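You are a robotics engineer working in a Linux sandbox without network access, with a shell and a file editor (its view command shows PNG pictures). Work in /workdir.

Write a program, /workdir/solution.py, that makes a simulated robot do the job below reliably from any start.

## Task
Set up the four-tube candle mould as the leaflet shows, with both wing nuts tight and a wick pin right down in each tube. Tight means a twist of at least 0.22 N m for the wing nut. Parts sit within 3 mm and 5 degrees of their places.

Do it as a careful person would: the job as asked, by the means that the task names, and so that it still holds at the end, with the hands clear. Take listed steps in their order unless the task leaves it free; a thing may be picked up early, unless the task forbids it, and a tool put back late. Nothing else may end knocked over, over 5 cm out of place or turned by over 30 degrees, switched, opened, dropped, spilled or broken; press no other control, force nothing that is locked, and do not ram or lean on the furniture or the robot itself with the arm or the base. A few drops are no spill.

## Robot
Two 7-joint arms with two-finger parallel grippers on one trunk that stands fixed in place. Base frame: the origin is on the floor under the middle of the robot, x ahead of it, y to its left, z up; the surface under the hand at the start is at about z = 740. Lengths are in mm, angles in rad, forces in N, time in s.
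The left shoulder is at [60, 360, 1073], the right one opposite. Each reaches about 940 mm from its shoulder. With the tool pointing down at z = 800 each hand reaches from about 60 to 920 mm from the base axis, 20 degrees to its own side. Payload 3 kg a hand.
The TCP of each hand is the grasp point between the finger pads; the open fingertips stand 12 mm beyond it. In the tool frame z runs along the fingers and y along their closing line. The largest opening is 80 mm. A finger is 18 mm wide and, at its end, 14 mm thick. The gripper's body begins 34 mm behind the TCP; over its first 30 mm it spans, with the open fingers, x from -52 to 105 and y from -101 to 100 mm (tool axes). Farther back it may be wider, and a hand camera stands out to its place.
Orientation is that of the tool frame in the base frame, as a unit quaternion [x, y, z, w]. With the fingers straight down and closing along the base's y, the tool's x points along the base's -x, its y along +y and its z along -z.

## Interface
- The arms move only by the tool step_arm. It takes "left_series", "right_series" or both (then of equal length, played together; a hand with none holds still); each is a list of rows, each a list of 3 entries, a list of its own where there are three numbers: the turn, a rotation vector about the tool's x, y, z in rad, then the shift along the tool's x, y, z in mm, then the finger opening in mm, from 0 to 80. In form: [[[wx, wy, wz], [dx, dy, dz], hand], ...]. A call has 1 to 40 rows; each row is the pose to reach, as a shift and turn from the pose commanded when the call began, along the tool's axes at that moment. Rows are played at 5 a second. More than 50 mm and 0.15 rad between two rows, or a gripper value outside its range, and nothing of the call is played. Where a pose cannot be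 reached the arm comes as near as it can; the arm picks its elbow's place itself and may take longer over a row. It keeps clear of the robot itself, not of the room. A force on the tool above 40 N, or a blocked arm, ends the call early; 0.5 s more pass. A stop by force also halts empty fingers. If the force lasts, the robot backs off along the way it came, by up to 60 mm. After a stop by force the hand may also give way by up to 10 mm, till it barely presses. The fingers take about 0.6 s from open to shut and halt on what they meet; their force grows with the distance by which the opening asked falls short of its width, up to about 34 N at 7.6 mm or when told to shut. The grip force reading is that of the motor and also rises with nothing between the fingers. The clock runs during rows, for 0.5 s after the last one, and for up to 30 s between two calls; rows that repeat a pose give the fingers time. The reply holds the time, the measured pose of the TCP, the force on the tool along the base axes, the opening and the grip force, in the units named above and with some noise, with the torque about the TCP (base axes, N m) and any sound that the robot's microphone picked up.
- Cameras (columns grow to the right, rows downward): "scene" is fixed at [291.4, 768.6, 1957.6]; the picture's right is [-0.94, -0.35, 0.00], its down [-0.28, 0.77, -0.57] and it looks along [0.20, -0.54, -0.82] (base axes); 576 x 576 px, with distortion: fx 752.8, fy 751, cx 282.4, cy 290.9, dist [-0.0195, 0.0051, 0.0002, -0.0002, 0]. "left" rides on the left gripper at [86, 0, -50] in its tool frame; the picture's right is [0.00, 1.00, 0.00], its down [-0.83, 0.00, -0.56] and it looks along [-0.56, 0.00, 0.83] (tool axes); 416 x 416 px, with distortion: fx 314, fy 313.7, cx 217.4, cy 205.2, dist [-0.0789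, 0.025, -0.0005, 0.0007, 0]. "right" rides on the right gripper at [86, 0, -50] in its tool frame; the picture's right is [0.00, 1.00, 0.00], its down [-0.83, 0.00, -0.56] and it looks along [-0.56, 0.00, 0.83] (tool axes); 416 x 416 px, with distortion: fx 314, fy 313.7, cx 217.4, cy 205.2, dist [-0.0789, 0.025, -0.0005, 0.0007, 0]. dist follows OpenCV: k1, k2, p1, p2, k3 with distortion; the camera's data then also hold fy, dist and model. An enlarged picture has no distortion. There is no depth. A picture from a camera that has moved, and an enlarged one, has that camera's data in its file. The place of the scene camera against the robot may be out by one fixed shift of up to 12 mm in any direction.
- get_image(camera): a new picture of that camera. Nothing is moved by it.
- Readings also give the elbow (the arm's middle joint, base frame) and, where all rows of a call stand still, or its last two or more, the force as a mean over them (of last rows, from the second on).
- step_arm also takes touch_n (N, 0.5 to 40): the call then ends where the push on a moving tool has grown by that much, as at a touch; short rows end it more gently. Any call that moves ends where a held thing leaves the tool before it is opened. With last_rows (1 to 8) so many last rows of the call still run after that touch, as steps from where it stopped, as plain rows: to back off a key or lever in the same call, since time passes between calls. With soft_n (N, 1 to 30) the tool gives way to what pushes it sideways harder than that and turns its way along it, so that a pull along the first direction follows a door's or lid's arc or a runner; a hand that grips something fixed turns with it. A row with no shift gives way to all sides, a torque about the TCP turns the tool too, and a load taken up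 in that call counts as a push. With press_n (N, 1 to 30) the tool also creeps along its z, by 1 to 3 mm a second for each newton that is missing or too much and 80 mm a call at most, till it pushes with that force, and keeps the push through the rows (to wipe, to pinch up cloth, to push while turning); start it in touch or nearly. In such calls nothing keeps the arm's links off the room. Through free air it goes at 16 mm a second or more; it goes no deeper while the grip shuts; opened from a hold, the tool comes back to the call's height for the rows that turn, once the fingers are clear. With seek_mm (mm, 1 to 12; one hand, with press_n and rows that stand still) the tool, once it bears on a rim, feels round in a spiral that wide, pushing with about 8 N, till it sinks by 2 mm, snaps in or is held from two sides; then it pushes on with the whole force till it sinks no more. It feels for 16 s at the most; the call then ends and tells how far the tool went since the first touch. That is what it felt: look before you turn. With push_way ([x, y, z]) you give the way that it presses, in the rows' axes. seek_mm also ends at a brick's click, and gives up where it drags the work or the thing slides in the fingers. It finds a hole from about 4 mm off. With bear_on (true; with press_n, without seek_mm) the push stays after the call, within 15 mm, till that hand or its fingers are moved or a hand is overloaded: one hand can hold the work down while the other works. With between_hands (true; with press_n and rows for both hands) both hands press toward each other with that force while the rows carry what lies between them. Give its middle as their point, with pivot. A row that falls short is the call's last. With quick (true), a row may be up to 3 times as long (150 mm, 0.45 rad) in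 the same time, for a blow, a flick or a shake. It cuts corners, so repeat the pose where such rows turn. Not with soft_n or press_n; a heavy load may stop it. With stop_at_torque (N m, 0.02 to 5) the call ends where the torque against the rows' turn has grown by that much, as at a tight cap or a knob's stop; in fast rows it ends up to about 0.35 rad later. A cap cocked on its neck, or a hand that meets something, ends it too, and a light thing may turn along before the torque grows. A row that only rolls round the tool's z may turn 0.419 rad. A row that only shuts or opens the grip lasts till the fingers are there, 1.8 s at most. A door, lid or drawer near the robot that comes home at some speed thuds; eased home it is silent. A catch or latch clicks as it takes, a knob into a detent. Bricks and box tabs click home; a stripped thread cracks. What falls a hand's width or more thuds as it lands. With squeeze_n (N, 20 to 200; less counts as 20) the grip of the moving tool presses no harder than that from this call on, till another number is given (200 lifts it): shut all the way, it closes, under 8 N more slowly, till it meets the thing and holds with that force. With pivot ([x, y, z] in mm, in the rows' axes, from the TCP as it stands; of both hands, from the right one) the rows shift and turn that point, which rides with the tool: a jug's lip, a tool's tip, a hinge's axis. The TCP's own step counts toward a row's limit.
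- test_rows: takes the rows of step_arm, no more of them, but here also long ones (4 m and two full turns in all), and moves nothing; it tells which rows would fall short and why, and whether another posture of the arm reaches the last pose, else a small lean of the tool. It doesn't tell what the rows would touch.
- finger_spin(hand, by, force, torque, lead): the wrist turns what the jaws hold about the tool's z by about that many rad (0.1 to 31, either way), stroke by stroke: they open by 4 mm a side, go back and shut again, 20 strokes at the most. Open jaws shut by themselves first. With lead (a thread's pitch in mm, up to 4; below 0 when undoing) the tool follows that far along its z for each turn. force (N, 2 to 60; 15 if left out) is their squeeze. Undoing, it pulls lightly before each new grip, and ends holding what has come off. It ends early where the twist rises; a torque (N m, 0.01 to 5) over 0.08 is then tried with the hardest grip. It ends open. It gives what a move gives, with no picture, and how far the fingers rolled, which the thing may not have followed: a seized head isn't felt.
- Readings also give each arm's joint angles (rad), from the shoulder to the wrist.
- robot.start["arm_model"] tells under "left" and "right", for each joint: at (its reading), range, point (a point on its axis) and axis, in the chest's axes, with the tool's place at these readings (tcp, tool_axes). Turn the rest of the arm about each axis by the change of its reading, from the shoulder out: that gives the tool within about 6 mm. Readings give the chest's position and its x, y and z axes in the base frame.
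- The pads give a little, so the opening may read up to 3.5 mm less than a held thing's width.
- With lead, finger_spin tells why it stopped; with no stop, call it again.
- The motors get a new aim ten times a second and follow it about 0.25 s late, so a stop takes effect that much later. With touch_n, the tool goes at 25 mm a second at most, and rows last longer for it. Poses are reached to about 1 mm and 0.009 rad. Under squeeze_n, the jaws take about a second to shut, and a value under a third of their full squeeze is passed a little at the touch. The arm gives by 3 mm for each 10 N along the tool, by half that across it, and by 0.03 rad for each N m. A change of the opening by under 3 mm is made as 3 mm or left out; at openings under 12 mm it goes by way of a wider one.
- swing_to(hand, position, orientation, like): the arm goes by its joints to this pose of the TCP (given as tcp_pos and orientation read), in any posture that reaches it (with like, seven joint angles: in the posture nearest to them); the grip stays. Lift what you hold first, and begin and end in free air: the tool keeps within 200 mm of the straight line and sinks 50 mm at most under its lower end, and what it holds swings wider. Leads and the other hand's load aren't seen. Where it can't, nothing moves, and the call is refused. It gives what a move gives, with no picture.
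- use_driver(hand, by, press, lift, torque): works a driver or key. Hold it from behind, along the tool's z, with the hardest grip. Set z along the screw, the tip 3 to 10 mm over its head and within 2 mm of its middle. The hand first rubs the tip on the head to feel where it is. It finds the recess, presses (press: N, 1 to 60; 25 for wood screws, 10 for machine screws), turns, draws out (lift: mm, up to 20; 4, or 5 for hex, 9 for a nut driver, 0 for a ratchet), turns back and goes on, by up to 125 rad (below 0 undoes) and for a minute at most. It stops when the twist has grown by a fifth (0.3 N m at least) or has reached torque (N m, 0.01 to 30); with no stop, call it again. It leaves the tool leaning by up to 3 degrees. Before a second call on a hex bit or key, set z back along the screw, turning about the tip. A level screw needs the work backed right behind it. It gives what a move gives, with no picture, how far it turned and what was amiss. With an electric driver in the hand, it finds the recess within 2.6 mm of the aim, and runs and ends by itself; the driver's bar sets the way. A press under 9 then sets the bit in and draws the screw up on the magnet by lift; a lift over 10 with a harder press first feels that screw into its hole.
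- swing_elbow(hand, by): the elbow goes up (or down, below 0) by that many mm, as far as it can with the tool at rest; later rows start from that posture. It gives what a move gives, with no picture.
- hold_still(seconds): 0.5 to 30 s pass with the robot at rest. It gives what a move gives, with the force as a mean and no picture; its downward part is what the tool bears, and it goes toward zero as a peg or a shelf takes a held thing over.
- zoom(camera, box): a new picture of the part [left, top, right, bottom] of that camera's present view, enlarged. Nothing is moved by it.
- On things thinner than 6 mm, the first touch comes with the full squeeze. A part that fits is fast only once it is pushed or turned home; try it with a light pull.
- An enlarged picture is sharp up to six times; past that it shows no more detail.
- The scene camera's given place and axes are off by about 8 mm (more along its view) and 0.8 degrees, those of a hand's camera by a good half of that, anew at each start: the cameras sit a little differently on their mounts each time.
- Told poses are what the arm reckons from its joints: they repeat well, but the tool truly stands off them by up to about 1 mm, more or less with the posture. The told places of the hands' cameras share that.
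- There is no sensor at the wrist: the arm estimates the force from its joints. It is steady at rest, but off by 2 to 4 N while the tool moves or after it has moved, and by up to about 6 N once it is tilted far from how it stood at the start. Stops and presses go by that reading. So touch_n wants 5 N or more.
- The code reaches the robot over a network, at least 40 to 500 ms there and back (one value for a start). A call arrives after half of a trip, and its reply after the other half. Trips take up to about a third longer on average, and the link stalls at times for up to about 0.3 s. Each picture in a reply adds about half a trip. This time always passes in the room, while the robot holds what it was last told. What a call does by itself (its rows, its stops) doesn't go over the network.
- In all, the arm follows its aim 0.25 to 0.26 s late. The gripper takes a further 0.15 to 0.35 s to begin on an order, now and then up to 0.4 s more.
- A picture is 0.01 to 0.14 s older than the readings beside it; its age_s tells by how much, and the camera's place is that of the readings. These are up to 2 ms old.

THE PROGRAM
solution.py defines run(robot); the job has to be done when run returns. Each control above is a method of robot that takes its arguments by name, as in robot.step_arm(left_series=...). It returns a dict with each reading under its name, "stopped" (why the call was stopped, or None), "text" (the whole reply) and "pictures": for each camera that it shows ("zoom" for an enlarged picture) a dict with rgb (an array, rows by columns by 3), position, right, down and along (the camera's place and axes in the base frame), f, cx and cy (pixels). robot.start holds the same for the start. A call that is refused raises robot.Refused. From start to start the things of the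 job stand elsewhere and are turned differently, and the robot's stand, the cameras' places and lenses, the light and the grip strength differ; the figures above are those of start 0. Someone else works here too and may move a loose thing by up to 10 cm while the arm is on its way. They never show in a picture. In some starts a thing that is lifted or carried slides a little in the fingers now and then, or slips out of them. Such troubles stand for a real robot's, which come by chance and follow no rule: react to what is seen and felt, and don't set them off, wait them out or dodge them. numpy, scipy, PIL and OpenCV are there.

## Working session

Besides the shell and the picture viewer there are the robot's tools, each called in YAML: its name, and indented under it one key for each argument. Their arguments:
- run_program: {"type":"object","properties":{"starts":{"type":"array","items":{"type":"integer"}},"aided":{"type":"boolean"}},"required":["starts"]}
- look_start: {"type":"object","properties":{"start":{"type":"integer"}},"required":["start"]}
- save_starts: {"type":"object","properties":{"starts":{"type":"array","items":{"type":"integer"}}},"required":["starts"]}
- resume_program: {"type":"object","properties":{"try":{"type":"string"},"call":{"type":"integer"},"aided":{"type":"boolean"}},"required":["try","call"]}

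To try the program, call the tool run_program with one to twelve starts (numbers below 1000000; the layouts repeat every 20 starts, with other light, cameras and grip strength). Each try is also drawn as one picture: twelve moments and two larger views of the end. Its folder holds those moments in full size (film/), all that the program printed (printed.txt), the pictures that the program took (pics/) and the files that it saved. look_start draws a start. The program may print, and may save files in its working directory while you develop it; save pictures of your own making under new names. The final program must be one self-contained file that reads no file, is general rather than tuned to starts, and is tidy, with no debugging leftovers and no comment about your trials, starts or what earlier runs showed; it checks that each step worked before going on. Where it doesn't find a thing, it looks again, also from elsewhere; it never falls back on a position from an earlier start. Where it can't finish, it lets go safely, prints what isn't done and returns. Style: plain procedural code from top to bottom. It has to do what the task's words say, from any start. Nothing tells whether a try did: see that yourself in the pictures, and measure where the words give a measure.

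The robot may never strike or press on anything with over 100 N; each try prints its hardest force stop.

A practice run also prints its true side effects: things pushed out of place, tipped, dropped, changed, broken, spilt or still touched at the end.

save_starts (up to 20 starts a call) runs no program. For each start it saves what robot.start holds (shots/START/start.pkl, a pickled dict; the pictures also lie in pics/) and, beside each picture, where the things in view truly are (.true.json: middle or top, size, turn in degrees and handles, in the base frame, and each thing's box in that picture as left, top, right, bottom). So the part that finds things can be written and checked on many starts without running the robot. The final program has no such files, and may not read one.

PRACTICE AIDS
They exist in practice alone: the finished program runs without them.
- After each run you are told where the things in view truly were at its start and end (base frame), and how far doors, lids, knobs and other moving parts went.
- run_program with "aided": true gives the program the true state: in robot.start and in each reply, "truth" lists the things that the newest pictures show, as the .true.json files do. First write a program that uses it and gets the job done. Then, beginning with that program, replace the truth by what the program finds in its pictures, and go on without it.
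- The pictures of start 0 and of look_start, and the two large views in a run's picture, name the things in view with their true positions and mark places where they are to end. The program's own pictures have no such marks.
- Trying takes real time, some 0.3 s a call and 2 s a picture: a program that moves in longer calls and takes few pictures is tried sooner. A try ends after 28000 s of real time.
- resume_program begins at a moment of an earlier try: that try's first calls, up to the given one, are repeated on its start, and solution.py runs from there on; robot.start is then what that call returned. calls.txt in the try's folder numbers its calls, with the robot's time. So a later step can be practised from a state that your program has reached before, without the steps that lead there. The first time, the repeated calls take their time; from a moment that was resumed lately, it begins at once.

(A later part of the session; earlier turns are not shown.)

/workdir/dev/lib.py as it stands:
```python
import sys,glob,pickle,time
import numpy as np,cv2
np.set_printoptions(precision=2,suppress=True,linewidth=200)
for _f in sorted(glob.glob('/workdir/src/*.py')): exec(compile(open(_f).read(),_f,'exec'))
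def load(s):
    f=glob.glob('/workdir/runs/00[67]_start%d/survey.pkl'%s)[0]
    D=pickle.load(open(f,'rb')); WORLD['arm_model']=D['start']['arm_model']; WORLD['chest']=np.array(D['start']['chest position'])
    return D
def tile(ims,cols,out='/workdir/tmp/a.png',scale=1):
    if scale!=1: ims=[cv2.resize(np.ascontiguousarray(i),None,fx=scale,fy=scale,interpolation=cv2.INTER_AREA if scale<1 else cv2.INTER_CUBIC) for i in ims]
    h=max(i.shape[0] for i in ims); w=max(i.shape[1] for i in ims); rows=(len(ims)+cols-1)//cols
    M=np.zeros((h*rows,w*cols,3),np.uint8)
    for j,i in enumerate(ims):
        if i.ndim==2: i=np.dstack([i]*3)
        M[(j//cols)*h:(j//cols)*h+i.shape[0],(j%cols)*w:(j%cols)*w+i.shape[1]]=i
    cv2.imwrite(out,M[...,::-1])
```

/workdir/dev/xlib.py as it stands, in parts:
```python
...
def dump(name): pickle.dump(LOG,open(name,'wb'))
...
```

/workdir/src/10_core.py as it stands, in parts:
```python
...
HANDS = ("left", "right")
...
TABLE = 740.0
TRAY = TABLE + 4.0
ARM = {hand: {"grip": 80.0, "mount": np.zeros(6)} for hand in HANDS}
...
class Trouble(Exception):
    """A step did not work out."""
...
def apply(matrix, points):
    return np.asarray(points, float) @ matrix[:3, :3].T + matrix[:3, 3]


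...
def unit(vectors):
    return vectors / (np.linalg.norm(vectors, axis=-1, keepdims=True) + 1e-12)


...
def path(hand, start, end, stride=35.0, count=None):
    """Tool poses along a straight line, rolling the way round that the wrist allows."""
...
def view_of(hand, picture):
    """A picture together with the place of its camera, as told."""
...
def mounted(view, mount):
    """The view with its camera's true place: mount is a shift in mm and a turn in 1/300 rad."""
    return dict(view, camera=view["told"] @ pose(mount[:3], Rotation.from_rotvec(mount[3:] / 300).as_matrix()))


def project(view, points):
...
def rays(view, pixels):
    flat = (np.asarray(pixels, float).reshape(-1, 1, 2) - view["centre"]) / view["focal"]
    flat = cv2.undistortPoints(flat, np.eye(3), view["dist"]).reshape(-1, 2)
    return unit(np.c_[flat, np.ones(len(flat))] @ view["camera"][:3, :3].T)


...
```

View /workdir/tmp/a.png

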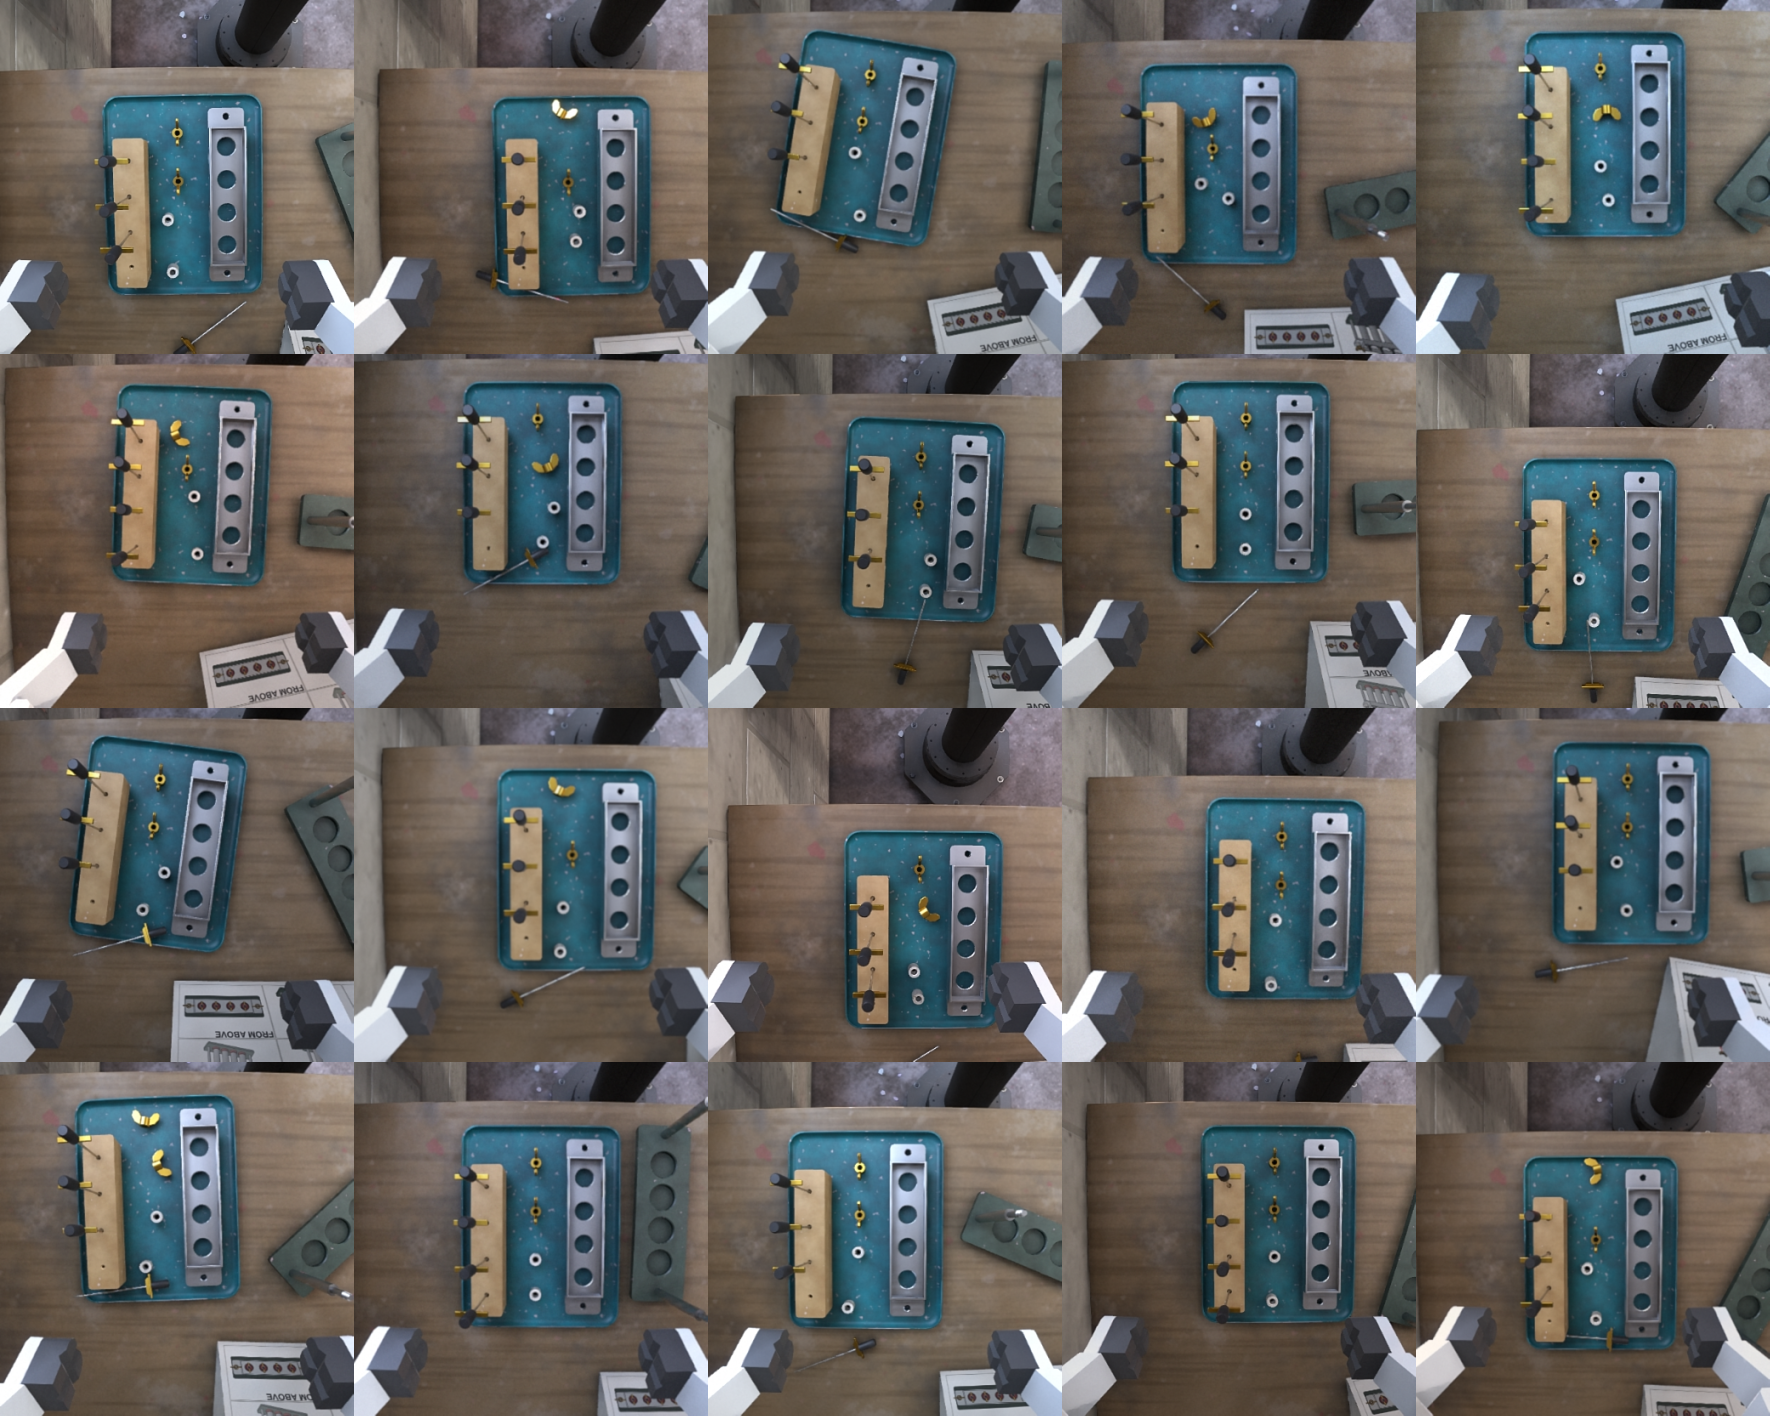

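View /workdir/tmp/b.png

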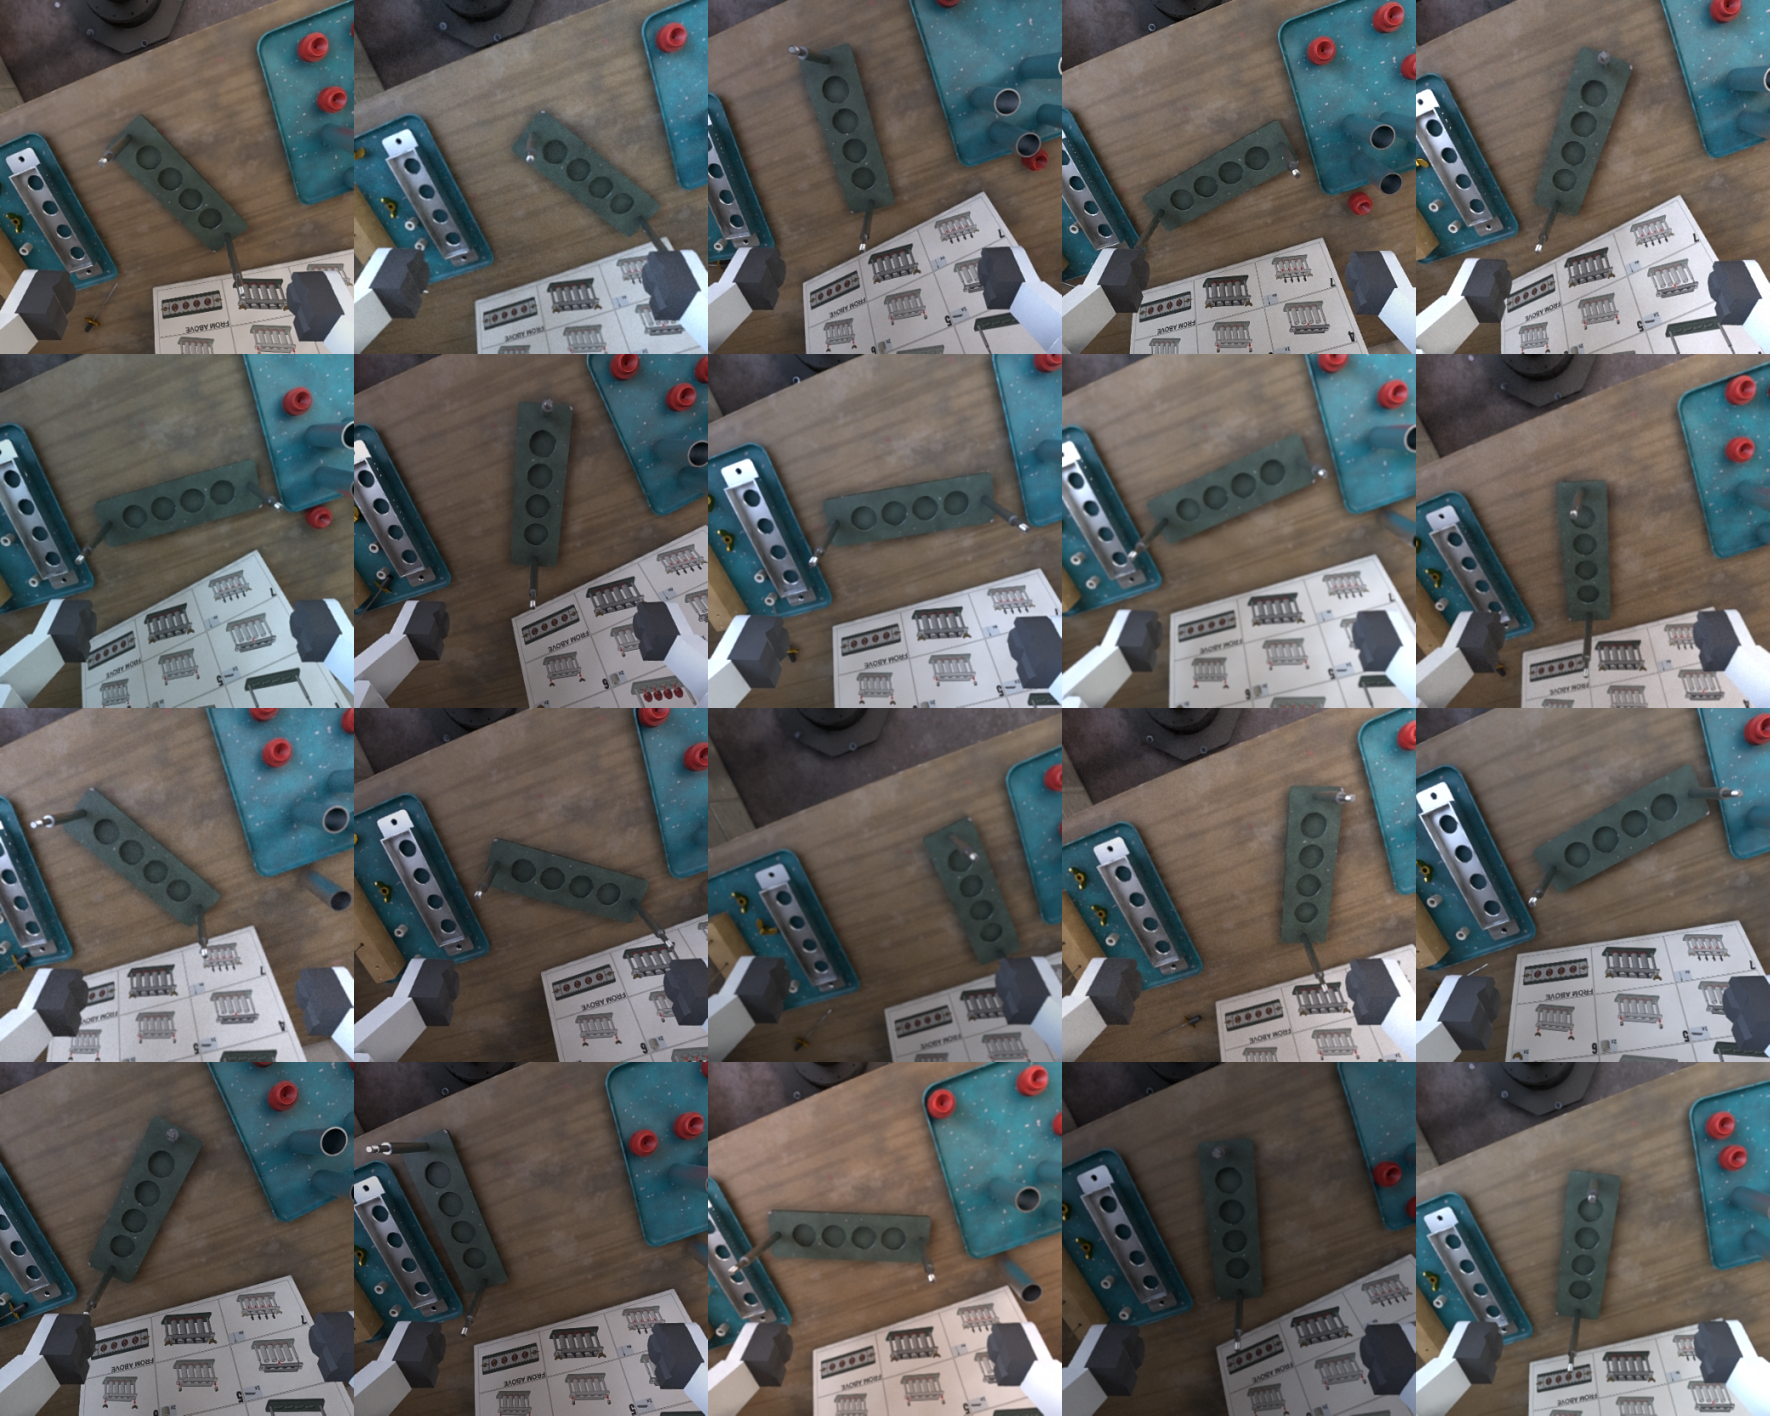

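```bash
cd /workdir && cat > src/20_calibrate.py <<'EOF'


# ---------------------------------------------------------------- where each camera sits on its hand

def in_sight(view, pixels):
    """Whether pixels lie in the picture and beside the fingers."""
    size = view["rgb"].shape[0]
    free = np.ones((size, size), np.uint8)
    for low, high in hand_boxes(view["opening"])[:4]:
        corners = np.stack(np.meshgrid(*np.array([low - 1.0, high + 1.0]).T), -1).reshape(-1, 3)
        outline = cv2.convexHull(project(view, apply(view["tool"], corners)).astype(np.int32))
        cv2.fillConvexPoly(free, outline, 0)
    free[[0, 1, -2, -1]] = free[:, [0, 1, -2, -1]] = 0
    index = np.clip(np.rint(pixels), 0, size - 1).astype(int)
    return free[index[..., 1], index[..., 0]] > 0


def flattened(view, image, xs, ys, height):
    """An image as it would look from straight above if all lay at one height, and where it is seen."""
    points = np.stack(np.broadcast_arrays(xs[None, :], ys[:, None], height), -1)
    pixels = project(view, points).astype(np.float32)
    return cv2.remap(image, pixels[..., 0], pixels[..., 1], cv2.INTER_LINEAR), in_sight(view, pixels)


def follow_specks(views, middle, reach):
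    """The pixels at which small features near the table show in each view; NaN where they do not."""
    xs, ys, half = middle[0] + np.arange(-280, 280), middle[1] + np.arange(-280, 280), 10
    maps, seen = [], []
    for view in views:
        grey, valid = flattened(view, np.sqrt(view["rgb"].mean(-1, dtype=np.float32)), xs, ys, TRAY)
        maps.append(cv2.GaussianBlur(grey, (0, 0), 1.0) - cv2.GaussianBlur(grey, (0, 0), 5.0))
        inner = cv2.erode(valid.astype(np.uint8), np.ones((25, 25), np.uint8))
        seen.append(inner * np.pad(np.ones((480, 480), np.uint8), 40))
    tracks = []
    for column, row in cv2.goodFeaturesToTrack(np.clip(maps[0], -0.4, 0.4), 500, 0.02, 12, mask=seen[0],
                                               blockSize=7).reshape(-1, 2).astype(int):
        patch = maps[0][row - half:row + half + 1, column - half:column + half + 1]
        track = np.full((len(views), 2), np.nan)
        for k, view in enumerate(views):
            wide = half + reach
            match = cv2.matchTemplate(maps[k][row - wide:row + wide + 1, column - wide:column + wide + 1], patch,
                                      cv2.TM_CCOEFF_NORMED)
            _, best, _, (i, j) = cv2.minMaxLoc(match)
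            if not seen[k][row, column] or best < 0.85 or min(i, j) == 0 or max(i, j) == 2 * reach:
                continue
            peak = match[j - 1:j + 2, i - 1:i + 2]
            skew = (peak[2, 2] + peak[0, 0] - peak[0, 2] - peak[2, 0]) / 4
            bend = np.array([[np.diff(peak[1], 2)[0], skew], [skew, np.diff(peak[:, 1], 2)[0]]])
            if np.linalg.eigvalsh(bend)[1] < -0.04:
                fine = np.linalg.solve(bend, [(peak[1, 0] - peak[1, 2]) / 2, (peak[0, 1] - peak[2, 1]) / 2])
                track[k] = project(view, [xs[column] + i - reach + fine[0], ys[row] + j - reach + fine[1], TRAY])
        if np.isfinite(track[:, 0]).sum() >= 3:
            tracks.append(track)
    return np.array(tracks)


def speck_errors(mount, views, tracks):
    """How far the rays to each speck miss one another, and how far the speck is off the table or tray."""
    views = [mounted(view, mount) for view in views]
    seen = np.isfinite(tracks[..., 0])
    ways = np.stack([rays(view, np.nan_to_num(tracks[:, k], nan=200.0)) for k, view in enumerate(views)], 1)
    across = (np.eye(3) - ways[..., None] * ways[..., None, :]) * seen[..., None, None]
    eyes = np.array([view["camera"][:3, 3] for view in views])
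    points = np.linalg.solve(across.sum(1) + 1e-9 * np.eye(3), np.einsum("ijkl,jl->ik", across, eyes)[..., None])[..., 0]
    errors = np.stack([project(view, points) for view in views], 1) - tracks
    level = points[:, 2] - np.where(points[:, 2] > TRAY - 2, TRAY, TABLE)
    return errors[seen].ravel(), level


def calibrate(views, middle):
    """The camera's offset on its mount, from specks that several views share."""
    mount = np.zeros(6)
    for reach, level_weight in ((22, 0.0), (5, 0.0), (3, 0.25)):
        tracks = follow_specks([mounted(view, mount) for view in views], middle, reach)
        if len(tracks) < 12:
            raise Trouble("the hand's camera shows too little to tell how it is mounted")

        def errors(trial):
            misses, level = speck_errors(trial, views, tracks)
            return np.r_[misses, level_weight * level]

        mount = least_squares(errors, mount, loss="cauchy", f_scale=0.3, diff_step=None).x
    return mount
EOF
cat > src/15_hand.py <<'EOF'


def hand_boxes(opening):
    """Boxes in the tool frame that hold the hand: four for the fingers, then the rest."""
    inner = opening / 2
    spans = [((-9, inner, -9), (9, inner + 14, 12)), ((-9, -inner - 14, -9), (9, -inner, 12)),
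             ((-11, inner, -36), (11, inner + 27, -9)), ((-11, -inner - 27, -36), (11, -inner, -9)),
             ((-22, -103, -102), (22, 103, -34)), ((-53, -19, -80), (-20, 19, -38)),
             ((74, -17, -78), (110, 17, -38)), ((20, -12, -90), (80, 12, -55))]
    return np.array(spans, float)
EOF
cat > dev/t_cal.py <<'EOF'
import sys; sys.path.insert(0,'dev')
from lib import *
out={}
for s in range(int(sys.argv[1]),int(sys.argv[2])):
    D=load(s)
    for k,h in enumerate(HANDS):
        V=D['views'][k::2]; t=time.time(); mid=(520,340 if k==0 else -280)
        m=calibrate(V,mid); dt=time.time()-t
        tr=follow_specks([mounted(v,m) for v in V],mid,3)
        m0=least_squares(lambda p:speck_errors(p,V,tr)[0],m,loss='cauchy',f_scale=.3).x
        e,l=speck_errors(m0,V,tr)
        print(s,h[0],m,'free-m',m0-m,len(tr),'res %.2f lev %.2f n %d t %.1f'%(np.median(abs(e)),np.median(l[abs(l)<2]),(abs(l)<2).sum(),dt)); out[s,h]=m
pickle.dump(out,open('tmp/mount%s.pkl'%sys.argv[1],'wb'))
EOF
export OMP_NUM_THREADS=1 OPENBLAS_NUM_THREADS=1; python3 dev/t_cal.py 0 10 > tmp/o1 2>&1 & python3 dev/t_cal.py 10 20 > tmp/o2 2>&1; wait; cat tmp/o1 tmp/o2
```

```text
0 l [ 2.84 -3.53  5.    0.72 -1.15 -0.45] free-m [-0.06  0.07 -0.13  0.01  0.04  0.02] 147 res 0.07 lev 0.39 n 145 t 1.9
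0 r [ 5.03 -1.1   3.94 -2.07 -2.15  1.93] free-m [ 0.06  0.27 -0.2   0.07 -0.04  0.  ] 119 res 0.06 lev 0.85 n 89 t 1.8
1 l [ 2.05  3.7   5.71 -1.41  0.29 -2.51] free-m [-0.16  0.21  0.01  0.12  0.11  0.03] 56 res 0.07 lev 0.16 n 53 t 1.9
1 r [-4.59  0.29  3.47  0.33  1.64 -2.64] free-m [ 0.27 -0.03 -0.16 -0.09 -0.18 -0.  ] 90 res 0.08 lev 0.39 n 61 t 1.9
2 l [ 5.58  1.93 -5.45  0.01  0.12  2.02] free-m [ 0.    0.    0.09  0.01 -0.   -0.02] 110 res 0.06 lev -0.12 n 106 t 1.9
2 r [-2.07  0.05 -3.51 -0.55 -0.53  0.34] free-m [-0.07  0.33 -0.03  0.15  0.04 -0.02] 80 res 0.06 lev 0.35 n 55 t 1.6
3 l [-0.47  1.46 -3.33 -1.07  1.21 -2.82] free-m [-0.04  0.33 -0.16  0.17  0.02  0.03] 83 res 0.08 lev 0.49 n 77 t 1.8
3 r [1.89 0.42 1.29 1.97 0.16 0.4 ] free-m [-0.08  0.44 -0.1   0.24  0.05  0.05] 64 res 0.08 lev 0.20 n 39 t 1.9
4 l [-1.46 -1.77 -2.99  1.25 -4.37 -0.7 ] free-m [ 0.    0.11 -0.01  0.06  0.   -0.  ] 83 res 0.06 lev -0.00 n 80 t 1.9
4 r [-5.01 -1.41 10.45  2.78  1.4   1.12] free-m [ 0.03  0.29 -0.11  0.1  -0.02 -0.  ] 68 res 0.08 lev 0.83 n 44 t 1.9
5 l [-3.29  3.7  -4.46  1.36  1.19 -1.07] free-m [-0.05 -0.01  0.04 -0.03  0.04 -0.02] 121 res 0.07 lev 0.13 n 115 t 1.9
5 r [-7.16 -4.07 -7.99 -1.55 -0.84  0.22] free-m [ 0.05  0.31 -0.11  0.12 -0.04 -0.02] 83 res 0.08 lev 0.57 n 60 t 1.8
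6 l [ -1.36  -0.05 -12.82  -1.36   1.7   -1.2 ] free-m [ 0.11 -0.04 -0.05 -0.08 -0.06 -0.05] 107 res 0.10 lev 0.38 n 103 t 1.9
6 r [-2.75 -0.2   1.74 -1.73  0.94 -2.23] free-m [ 0.02  0.46 -0.09  0.2  -0.02  0.02] 65 res 0.12 lev 0.81 n 46 t 1.7
7 l [-0.37 -0.17  8.88 -2.74 -1.86  0.18] free-m [-0.09  0.16 -0.49 -0.03  0.07  0.04] 152 res 0.07 lev 1.14 n 131 t 1.9
7 r [-4.37 -4.84  1.48 -0.71  0.43 -1.08] free-m [-0.02  0.1  -0.12  0.01  0.01  0.01] 109 res 0.06 lev 0.38 n 79 t 1.7
8 l [-2.85 -2.7  -6.79 -1.86 -1.24  0.4 ] free-m [-0.05  0.15 -0.1   0.05  0.04  0.  ] 92 res 0.06 lev 0.33 n 90 t 1.5
8 r [-1.88  2.91  0.23 -2.09  0.44 -0.84] free-m [ 0.18  0.13 -0.02  0.02 -0.12 -0.03] 81 res 0.07 lev 0.43 n 51 t 1.6
9 l [ 2.1  -2.81 -7.44 -0.08  0.47  2.22] free-m [-0.15  0.06  0.1   0.03  0.1   0.04] 68 res 0.08 lev -0.14 n 64 t 1.9
9 r [ 1.56 -5.93 -9.82 -0.49 -0.59 -2.03] free-m [-0.01  0.19 -0.04  0.09  0.01  0.02] 85 res 0.06 lev 0.15 n 57 t 1.9
10 l [-1.74 -1.05  2.51 -0.82 -0.56  1.22] free-m [ 0.01  0.13  0.19  0.1  -0.01 -0.02] 44 res 0.07 lev -0.31 n 42 t 1.9
10 r [ 2.33 -5.75  3.54 -1.29  0.97 -1.22] free-m [ 0.02  0.23 -0.1   0.08 -0.02 -0.  ] 80 res 0.07 lev 0.57 n 57 t 1.8
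11 l [-7.86  2.37  1.81  0.38 -0.86 -0.3 ] free-m [ 0.06  0.07  0.08  0.07 -0.03  0.  ] 118 res 0.07 lev -0.31 n 113 t 2.0
11 r [-2.75 -0.41  2.37 -1.22 -2.07  0.32] free-m [ 0.11  0.01 -0.17 -0.04 -0.06 -0.08] 76 res 0.12 lev 0.45 n 57 t 1.5
12 l [ 2.32  2.37  1.6  -1.25 -2.36 -0.08] free-m [-0.12 -0.13 -0.19 -0.17  0.08  0.02] 75 res 0.05 lev 0.60 n 67 t 1.9
12 r [ 3.25  2.08  5.39 -1.6   1.85 -1.04] free-m [ 0.07  0.13 -0.11  0.03 -0.06  0.  ] 113 res 0.06 lev 0.43 n 81 t 1.9
13 l [ 2.    2.71  1.48  0.21  0.11 -0.28] free-m [-0.18  0.14 -0.05  0.05  0.13  0.02] 58 res 0.10 lev 0.42 n 53 t 1.9
13 r [-1.42 -1.46  5.58 -0.53 -1.77 -1.05] free-m [ 0.06  0.   -0.12 -0.05 -0.03  0.02] 60 res 0.07 lev 0.44 n 41 t 1.9
14 l [-2.82 -0.09 10.1   2.24 -0.5  -0.42] free-m [-0.12  0.18 -0.09  0.07  0.09  0.02] 152 res 0.08 lev 0.41 n 144 t 1.8
14 r [ 6.43 -3.6   3.69  1.14 -0.34 -1.54] free-m [ 0.01  0.09  0.05  0.05 -0.01  0.02] 79 res 0.09 lev -0.11 n 65 t 1.5
15 l [-6.01  3.61  5.98 -0.67  0.63  1.61] free-m [ 0.06  0.16  0.09  0.09 -0.04 -0.02] 77 res 0.08 lev -0.06 n 74 t 1.9
15 r [-3.46 -3.94  7.78  0.74  1.4   0.42] free-m [-0.03  0.36 -0.    0.17  0.02  0.03] 83 res 0.08 lev 0.24 n 48 t 1.7
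16 l [-1.96 -1.68  0.78 -1.16 -1.25 -1.3 ] free-m [ 0.02  0.06 -0.07  0.02 -0.01 -0.  ] 136 res 0.09 lev 0.17 n 134 t 1.9
16 r [ 1.47 -1.81  4.72  0.77  0.19 -1.08] free-m [-0.04 -0.11  0.02 -0.03  0.02  0.02] 81 res 0.07 lev -0.61 n 56 t 1.9
17 l [ 1.93 -2.45 -4.7   0.74  0.63  1.19] free-m [ 0.05 -0.02  0.11  0.01 -0.04 -0.03] 111 res 0.10 lev -0.27 n 108 t 1.9
17 r [ 0.56 -5.19 -4.35  1.56 -1.17 -0.87] free-m [-0.01  0.03  0.02 -0.01  0.   -0.  ] 84 res 0.06 lev 0.20 n 58 t 1.6
18 l [-0.81  0.18  6.43  0.33 -0.99  1.72] free-m [-0.03  0.18 -0.03  0.08  0.03  0.01] 105 res 0.07 lev 0.30 n 96 t 1.9
18 r [-0.5  -1.56 -5.62 -0.66  1.6  -0.63] free-m [ 0.03 -0.05 -0.03 -0.03 -0.02 -0.  ] 83 res 0.07 lev -0.02 n 66 t 1.6
19 l [ 1.96 -3.16 -6.04 -0.21  0.52  0.86] free-m [ 0.02  0.07 -0.02  0.02 -0.01  0.  ] 132 res 0.06 lev 0.19 n 128 t 2.0
19 r [ 4.94  0.67 -9.67 -1.32 -0.26 -0.08] free-m [-0.12  0.08 -0.11  0.01  0.08 -0.  ] 84 res 0.08 lev 0.29 n 62 t 1.7
```

```bash
cd /workdir && python3 - <<'EOF'
s=open('src/20_calibrate.py').read()
a=s.index('def speck_errors')
s=s[:a]+'''def speck_errors(mount, views, tracks):
    """How far, in pixels, the rays to each speck miss the point that lies nearest to them all."""
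    views = [mounted(view, mount) for view in views]
    seen = np.isfinite(tracks[..., 0])
    ways = np.stack([rays(view, np.nan_to_num(tracks[:, k], nan=200.0)) for k, view in enumerate(views)], 1)
    across = (np.eye(3) - ways[..., None] * ways[..., None, :]) * seen[..., None, None]
    eyes = np.array([view["camera"][:3, 3] for view in views])
    points = np.linalg.solve(across.sum(1), np.einsum("ijkl,jl->ik", across, eyes)[..., None])[..., 0]
    return (np.stack([project(view, points) for view in views], 1) - tracks)[seen].ravel()


def calibrate(views, middle):
    """The camera's offset on its mount, from specks that several views share."""
    mount = np.zeros(6)
    for reach in (22, 5, 3):
        tracks = follow_specks([mounted(view, mount) for view in views], middle, reach)
        if len(tracks) < 12:
            raise Trouble("the hand's camera shows too little to tell how it is mounted")
        mount = least_squares(speck_errors, mount, loss="cauchy", f_scale=0.3, args=(views, tracks)).x
    return mount
'''
open('src/20_calibrate.py','w').write(s)
EOF
cat > dev/t_cal.py <<'EOF'
import sys; sys.path.insert(0,'dev')
from lib import *
for s in range(int(sys.argv[1]),int(sys.argv[2])):
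    D=load(s)
    for k,h in enumerate(HANDS):
        m=calibrate(D['views'][k::2],(520,340 if k==0 else -280))
        D['views'][k::2]=[mounted(v,m) for v in D['views'][k::2]]
        if k==0: D['close']=[mounted(v,m) for v in D['close']]
    pickle.dump(D,open('tmp/cal%d.pkl'%s,'wb'))
EOF
export OMP_NUM_THREADS=1 OPENBLAS_NUM_THREADS=1; python3 dev/t_cal.py 0 10 & python3 dev/t_cal.py 10 20; wait
sed -i "s#f=glob.glob('/workdir/runs/00\[67\]_start%d/survey.pkl'%s)\[0\]#f='/workdir/tmp/cal%d.pkl'%s#" dev/lib.py
cat >> dev/lib.py <<'EOF'
from scipy.ndimage import map_coordinates,maximum_filter
from scipy.optimize import minimize
def _escore(v,P,T,s=0.8):
    u=project(v,P); t=unit(project(v,P+T*0.1)-u); n=t[...,::-1]*[1,-1]
    if ('g',s) not in v: v['g',s]=cv2.GaussianBlur(v['rgb'].astype(np.float32),(0,0),s)
    im=v['g',s]; S=lambda u:np.stack([map_coordinates(im[...,k],[u[...,1],u[...,0]],order=1,mode='nearest') for k in range(3)],-1)
    return np.sqrt(np.linalg.norm(S(u+n*.7)-S(u-n*.7),axis=-1)+1)*((u>1)&(u<414)).all(-1)
def circ(x,y,z,r,n=90):
    a=np.arange(n)*2*np.pi/n
    return np.c_[x+r*np.cos(a),y+r*np.sin(a),z+0*a],np.c_[-np.sin(a),np.cos(a),0*a]
def fitc(cs,p0,ss=(3,0.8)):
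    p=np.array(p0,float)
    for s in ss:
        f=lambda p:-sum(_escore(c,*circ(*p),s).mean() for c in cs)
        p=minimize(f,p,method='Nelder-Mead',options=dict(initial_simplex=p+np.r_[np.zeros((1,4)),np.eye(4)*0.3],xatol=.01)).x
    return p,-f(p)/len(cs)
def scanrz(cs,x,y,rs,zs,k=6):
    M=np.array([[np.mean([_escore(c,*circ(x,y,z,r,60)).mean() for c in cs]) for r in rs] for z in zs])
    I=np.argwhere(M==maximum_filter(M,5)); I=sorted(I,key=lambda i:-M[tuple(i)])[:k]
    for i,j in I: print('   z %.2f r %.2f score %.2f'%(zs[i],rs[j],M[i,j]))
def tri(cs,us):
    A=np.zeros((3,3));b=np.zeros(3)
    for c,u in zip(cs,us):
        d=rays(c,u)[0]; M=np.eye(3)-np.outer(d,d); A+=M; b+=M@c['camera'][:3,3]
    return np.linalg.solve(A,b)
def onz(v,u,z):
    d=rays(v,u); e=v['camera'][:3,3]; return e+d*((z-e[2])/d[:,2:])
EOF
python3 - <<'EOF'
import sys; sys.path.insert(0,'dev')
from lib import *
for s in (1,4,7):
    D=load(s); C=D['close']; c=C[0]['thing']['centre']
    p,sc=max([fitc(C[:2],[c[0],c[1],z,20]) for z in (758,760,762)],key=lambda r:r[1]); print(s,c,p,sc)
    scanrz(C[:2],p[0],p[1],np.arange(1,22,.15),np.arange(742,777,.25),8)
    c=C[2]['thing']['centre']
    for r in (17,15): print(c,*fitc(C[2:],[c[0],c[1],854,r]))
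EOF
```

```text
1 [425.0, 425.0, 759.0] [425.62 424.71 761.9   20.06] 6.228226
   z 762.00 r 20.05 score 6.21
   z 761.75 r 1.90 score 5.26
   z 774.00 r 12.85 score 4.76
   z 775.75 r 11.65 score 4.62
   z 773.75 r 11.80 score 4.60
   z 755.75 r 1.90 score 4.34
   z 771.00 r 14.65 score 4.18
   z 757.25 r 1.90 score 4.05
[565.0, 405.0, 799.0] [565.39 405.46 854.15  16.96] 6.822235
[565.0, 405.0, 799.0] [565.4  405.46 854.25  14.86] 9.193283
4 [333.0, 373.0, 759.0] [332.98 372.69 762.2   20.03] 7.1052637
   z 762.25 r 20.05 score 7.09
   z 762.00 r 1.90 score 6.14
   z 774.25 r 12.85 score 5.45
   z 775.75 r 11.65 score 5.17
   z 774.00 r 11.80 score 5.12
   z 771.25 r 14.65 score 5.04
   z 756.50 r 1.75 score 4.81
   z 758.00 r 1.75 score 4.50
[486.0, 352.0, 799.0] [485.48 351.72 853.52  17.03] 6.6706257
[486.0, 352.0, 799.0] [485.5  351.73 853.53  14.94] 8.659645
7 [393.0, 425.0, 759.0] [393.18 424.92 762.09  20.09] 6.813468
   z 762.00 r 20.05 score 6.77
   z 762.00 r 2.05 score 5.55
   z 774.00 r 12.85 score 5.35
   z 774.00 r 11.80 score 5.06
   z 775.75 r 11.80 score 4.81
   z 771.25 r 14.65 score 4.68
   z 756.25 r 1.90 score 4.66
   z 746.25 r 20.35 score 3.93
[541.0, 472.0, 799.0] [541.11 472.04 854.45  17.03] 5.766148
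[541.0, 472.0, 799.0] [541.15 472.04 854.41  14.92] 8.247817
```

```bash
cd /workdir && python3 - <<'EOF'
import sys; sys.path.insert(0,'dev')
from lib import *
from PIL import Image
ims=[]
for s in (15,3):
    D=load(s); V=D['views']
    ims+=[cv2.resize(V[k]['rgb'],(576,576)) for k in (3,11)]+[np.array(Image.open(glob.glob('shots/%d/pics/*scene.png'%s)[0]).convert('RGB'))]
tile(ims,3)
EOF
ls runs/006_start3 runs/006_start3/film; grep -ril leaflet runs/006_start3 shots/3 | head
```

```text
runs/006_start3:
calls.txt
film
film.png
pics
printed.txt
solution.py
survey.pkl

runs/006_start3/film:
00_0s.png
01_5s.png
02_5s.png
03_14s.png
04_20s.png
05_27s.png
06_27s.png
07_34s.png
08_43s.png
09_48s.png
10_48s.png
11_53s.png
```

View /workdir/tmp/a.png

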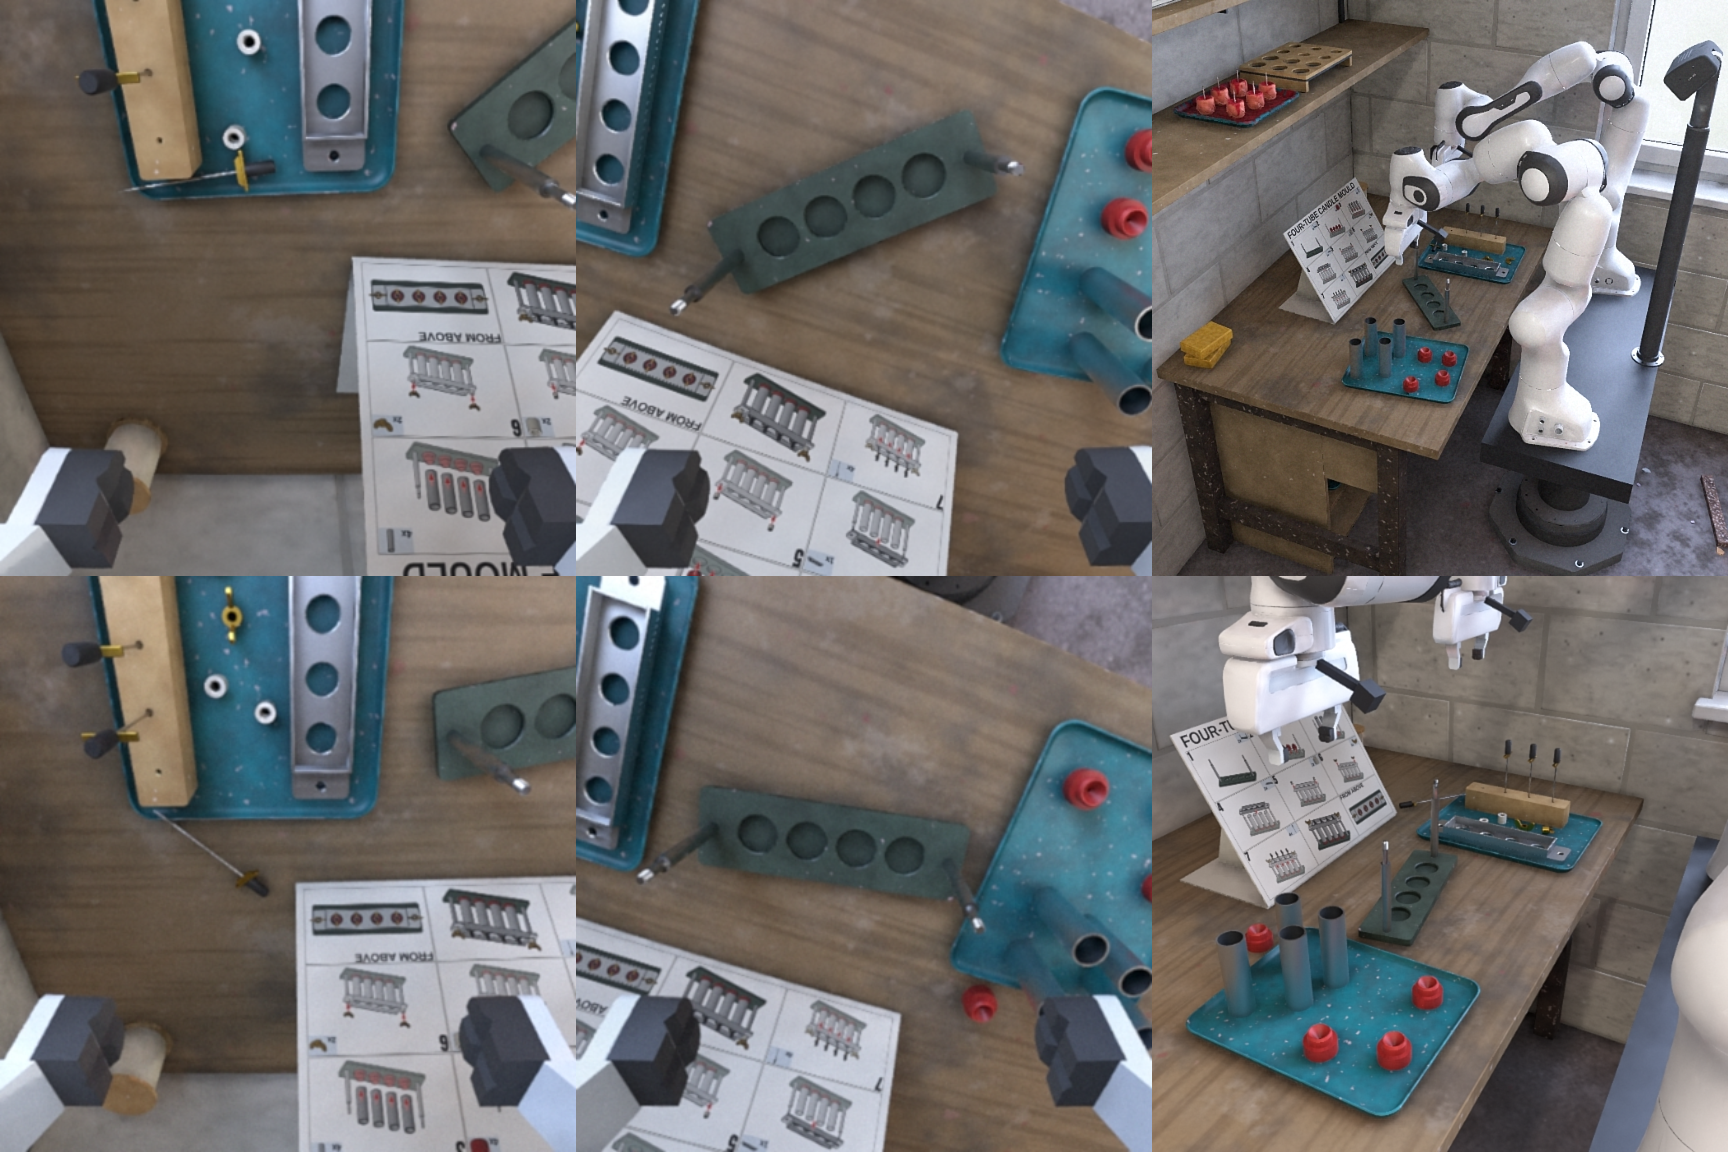

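```bash
cd /workdir && python3 - <<'EOF'
import sys; sys.path.insert(0,'dev')
from lib import *
D=load(15); V=D['views']; k=416/576
S=pickle.load(open('shots/15/start.pkl','rb')); ARM['left'].update(pose=np.eye(4),opening=80)
sc=mounted(view_of('left',S['pictures']['scene']),np.zeros(6))
print('leaf bottom',onz(V[11],np.array([[614-576,311],[957-576,432]])*k,740), onz(V[3],np.array([[353,257],[337,392]])*k,740))
print('table back',onz(V[3],np.array([[200,473],[340,475]])*k,740))
def onx(v,u,x):
    d=rays(v,u); e=v['camera'][:3,3]; return e+d*((x-e[0])/d[:,:1])
def ony(v,u,y):
    d=rays(v,u); e=v['camera'][:3,3]; return e+d*((y-e[1])/d[:,1:2])
print('scene: table corner',onz(sc,[[1158-1152,370],[1337-1152,323],[1440-1152,455]],740))
b=onz(V[11],np.array([[614-576,311],[957-576,432]])*k,740)
print('leaf top', ony(sc,[[1282-1152,236]],b[1,1]-10), ony(sc,[[1353-1152,178]],b[0,1]-10))
for x in (1000,1030,1060):
    p=onx(sc,[[1345-1152,19],[1152-1152,82]],x); print(x,p, onz(sc,[[1428-1152,28],[1152-1152,178]],p[:,2].mean()))
S=pickle.load(open('shots/3/start.pkl','rb')); sc=mounted(view_of('left',S['pictures']['scene']),np.zeros(6)); V=load(3)['views']
b=onz(V[11],np.array([[900-576,1013-576]])*k,740); print(b,onz(V[3],np.array([[296,883-576],[200,1073-576]])*k,740)); print(ony(sc,[[1171-1152,735-576]],b[0,1]))
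for s in range(20):
    V=load(s)['views']
EOF
```

```text
leaf bottom [[ 689.23 -230.34  740.  ]
 [ 705.96  195.09  740.  ]] [[ 687.97 -224.93  740.  ]
 [ 880.28 -233.72  740.  ]]
table back [[1043.81 -430.16  740.  ]
 [1047.89 -221.73  740.  ]]
scene: table corner [[1074.47  545.14  740.  ]
 [ 720.29  182.35  740.  ]
 [ 257.79  579.32  740.  ]]
leaf top [[ 868.79  185.09 1003.14]] [[ 852.14 -240.34  999.28]]
1000 [[1000.   -546.9  1417.67]
 [1000.    428.98 1498.25]] [[ 643.97 -378.52 1457.96]
 [ 736.45  784.68 1457.96]]
1030 [[1030.   -606.68 1401.95]
 [1030.    394.18 1484.6 ]] [[ 664.86 -433.99 1443.28]
 [ 759.7   758.99 1443.28]]
1060 [[1060.   -666.46 1386.24]
 [1060.    359.38 1470.95]] [[ 685.75 -489.46 1428.59]
 [ 782.96  733.29 1428.59]]
[[740.   138.33 740.  ]] [[ 748.31 -281.87  740.  ]
 [1096.53 -435.78  740.  ]]
[[ 896.36  138.33 1026.97]]
```

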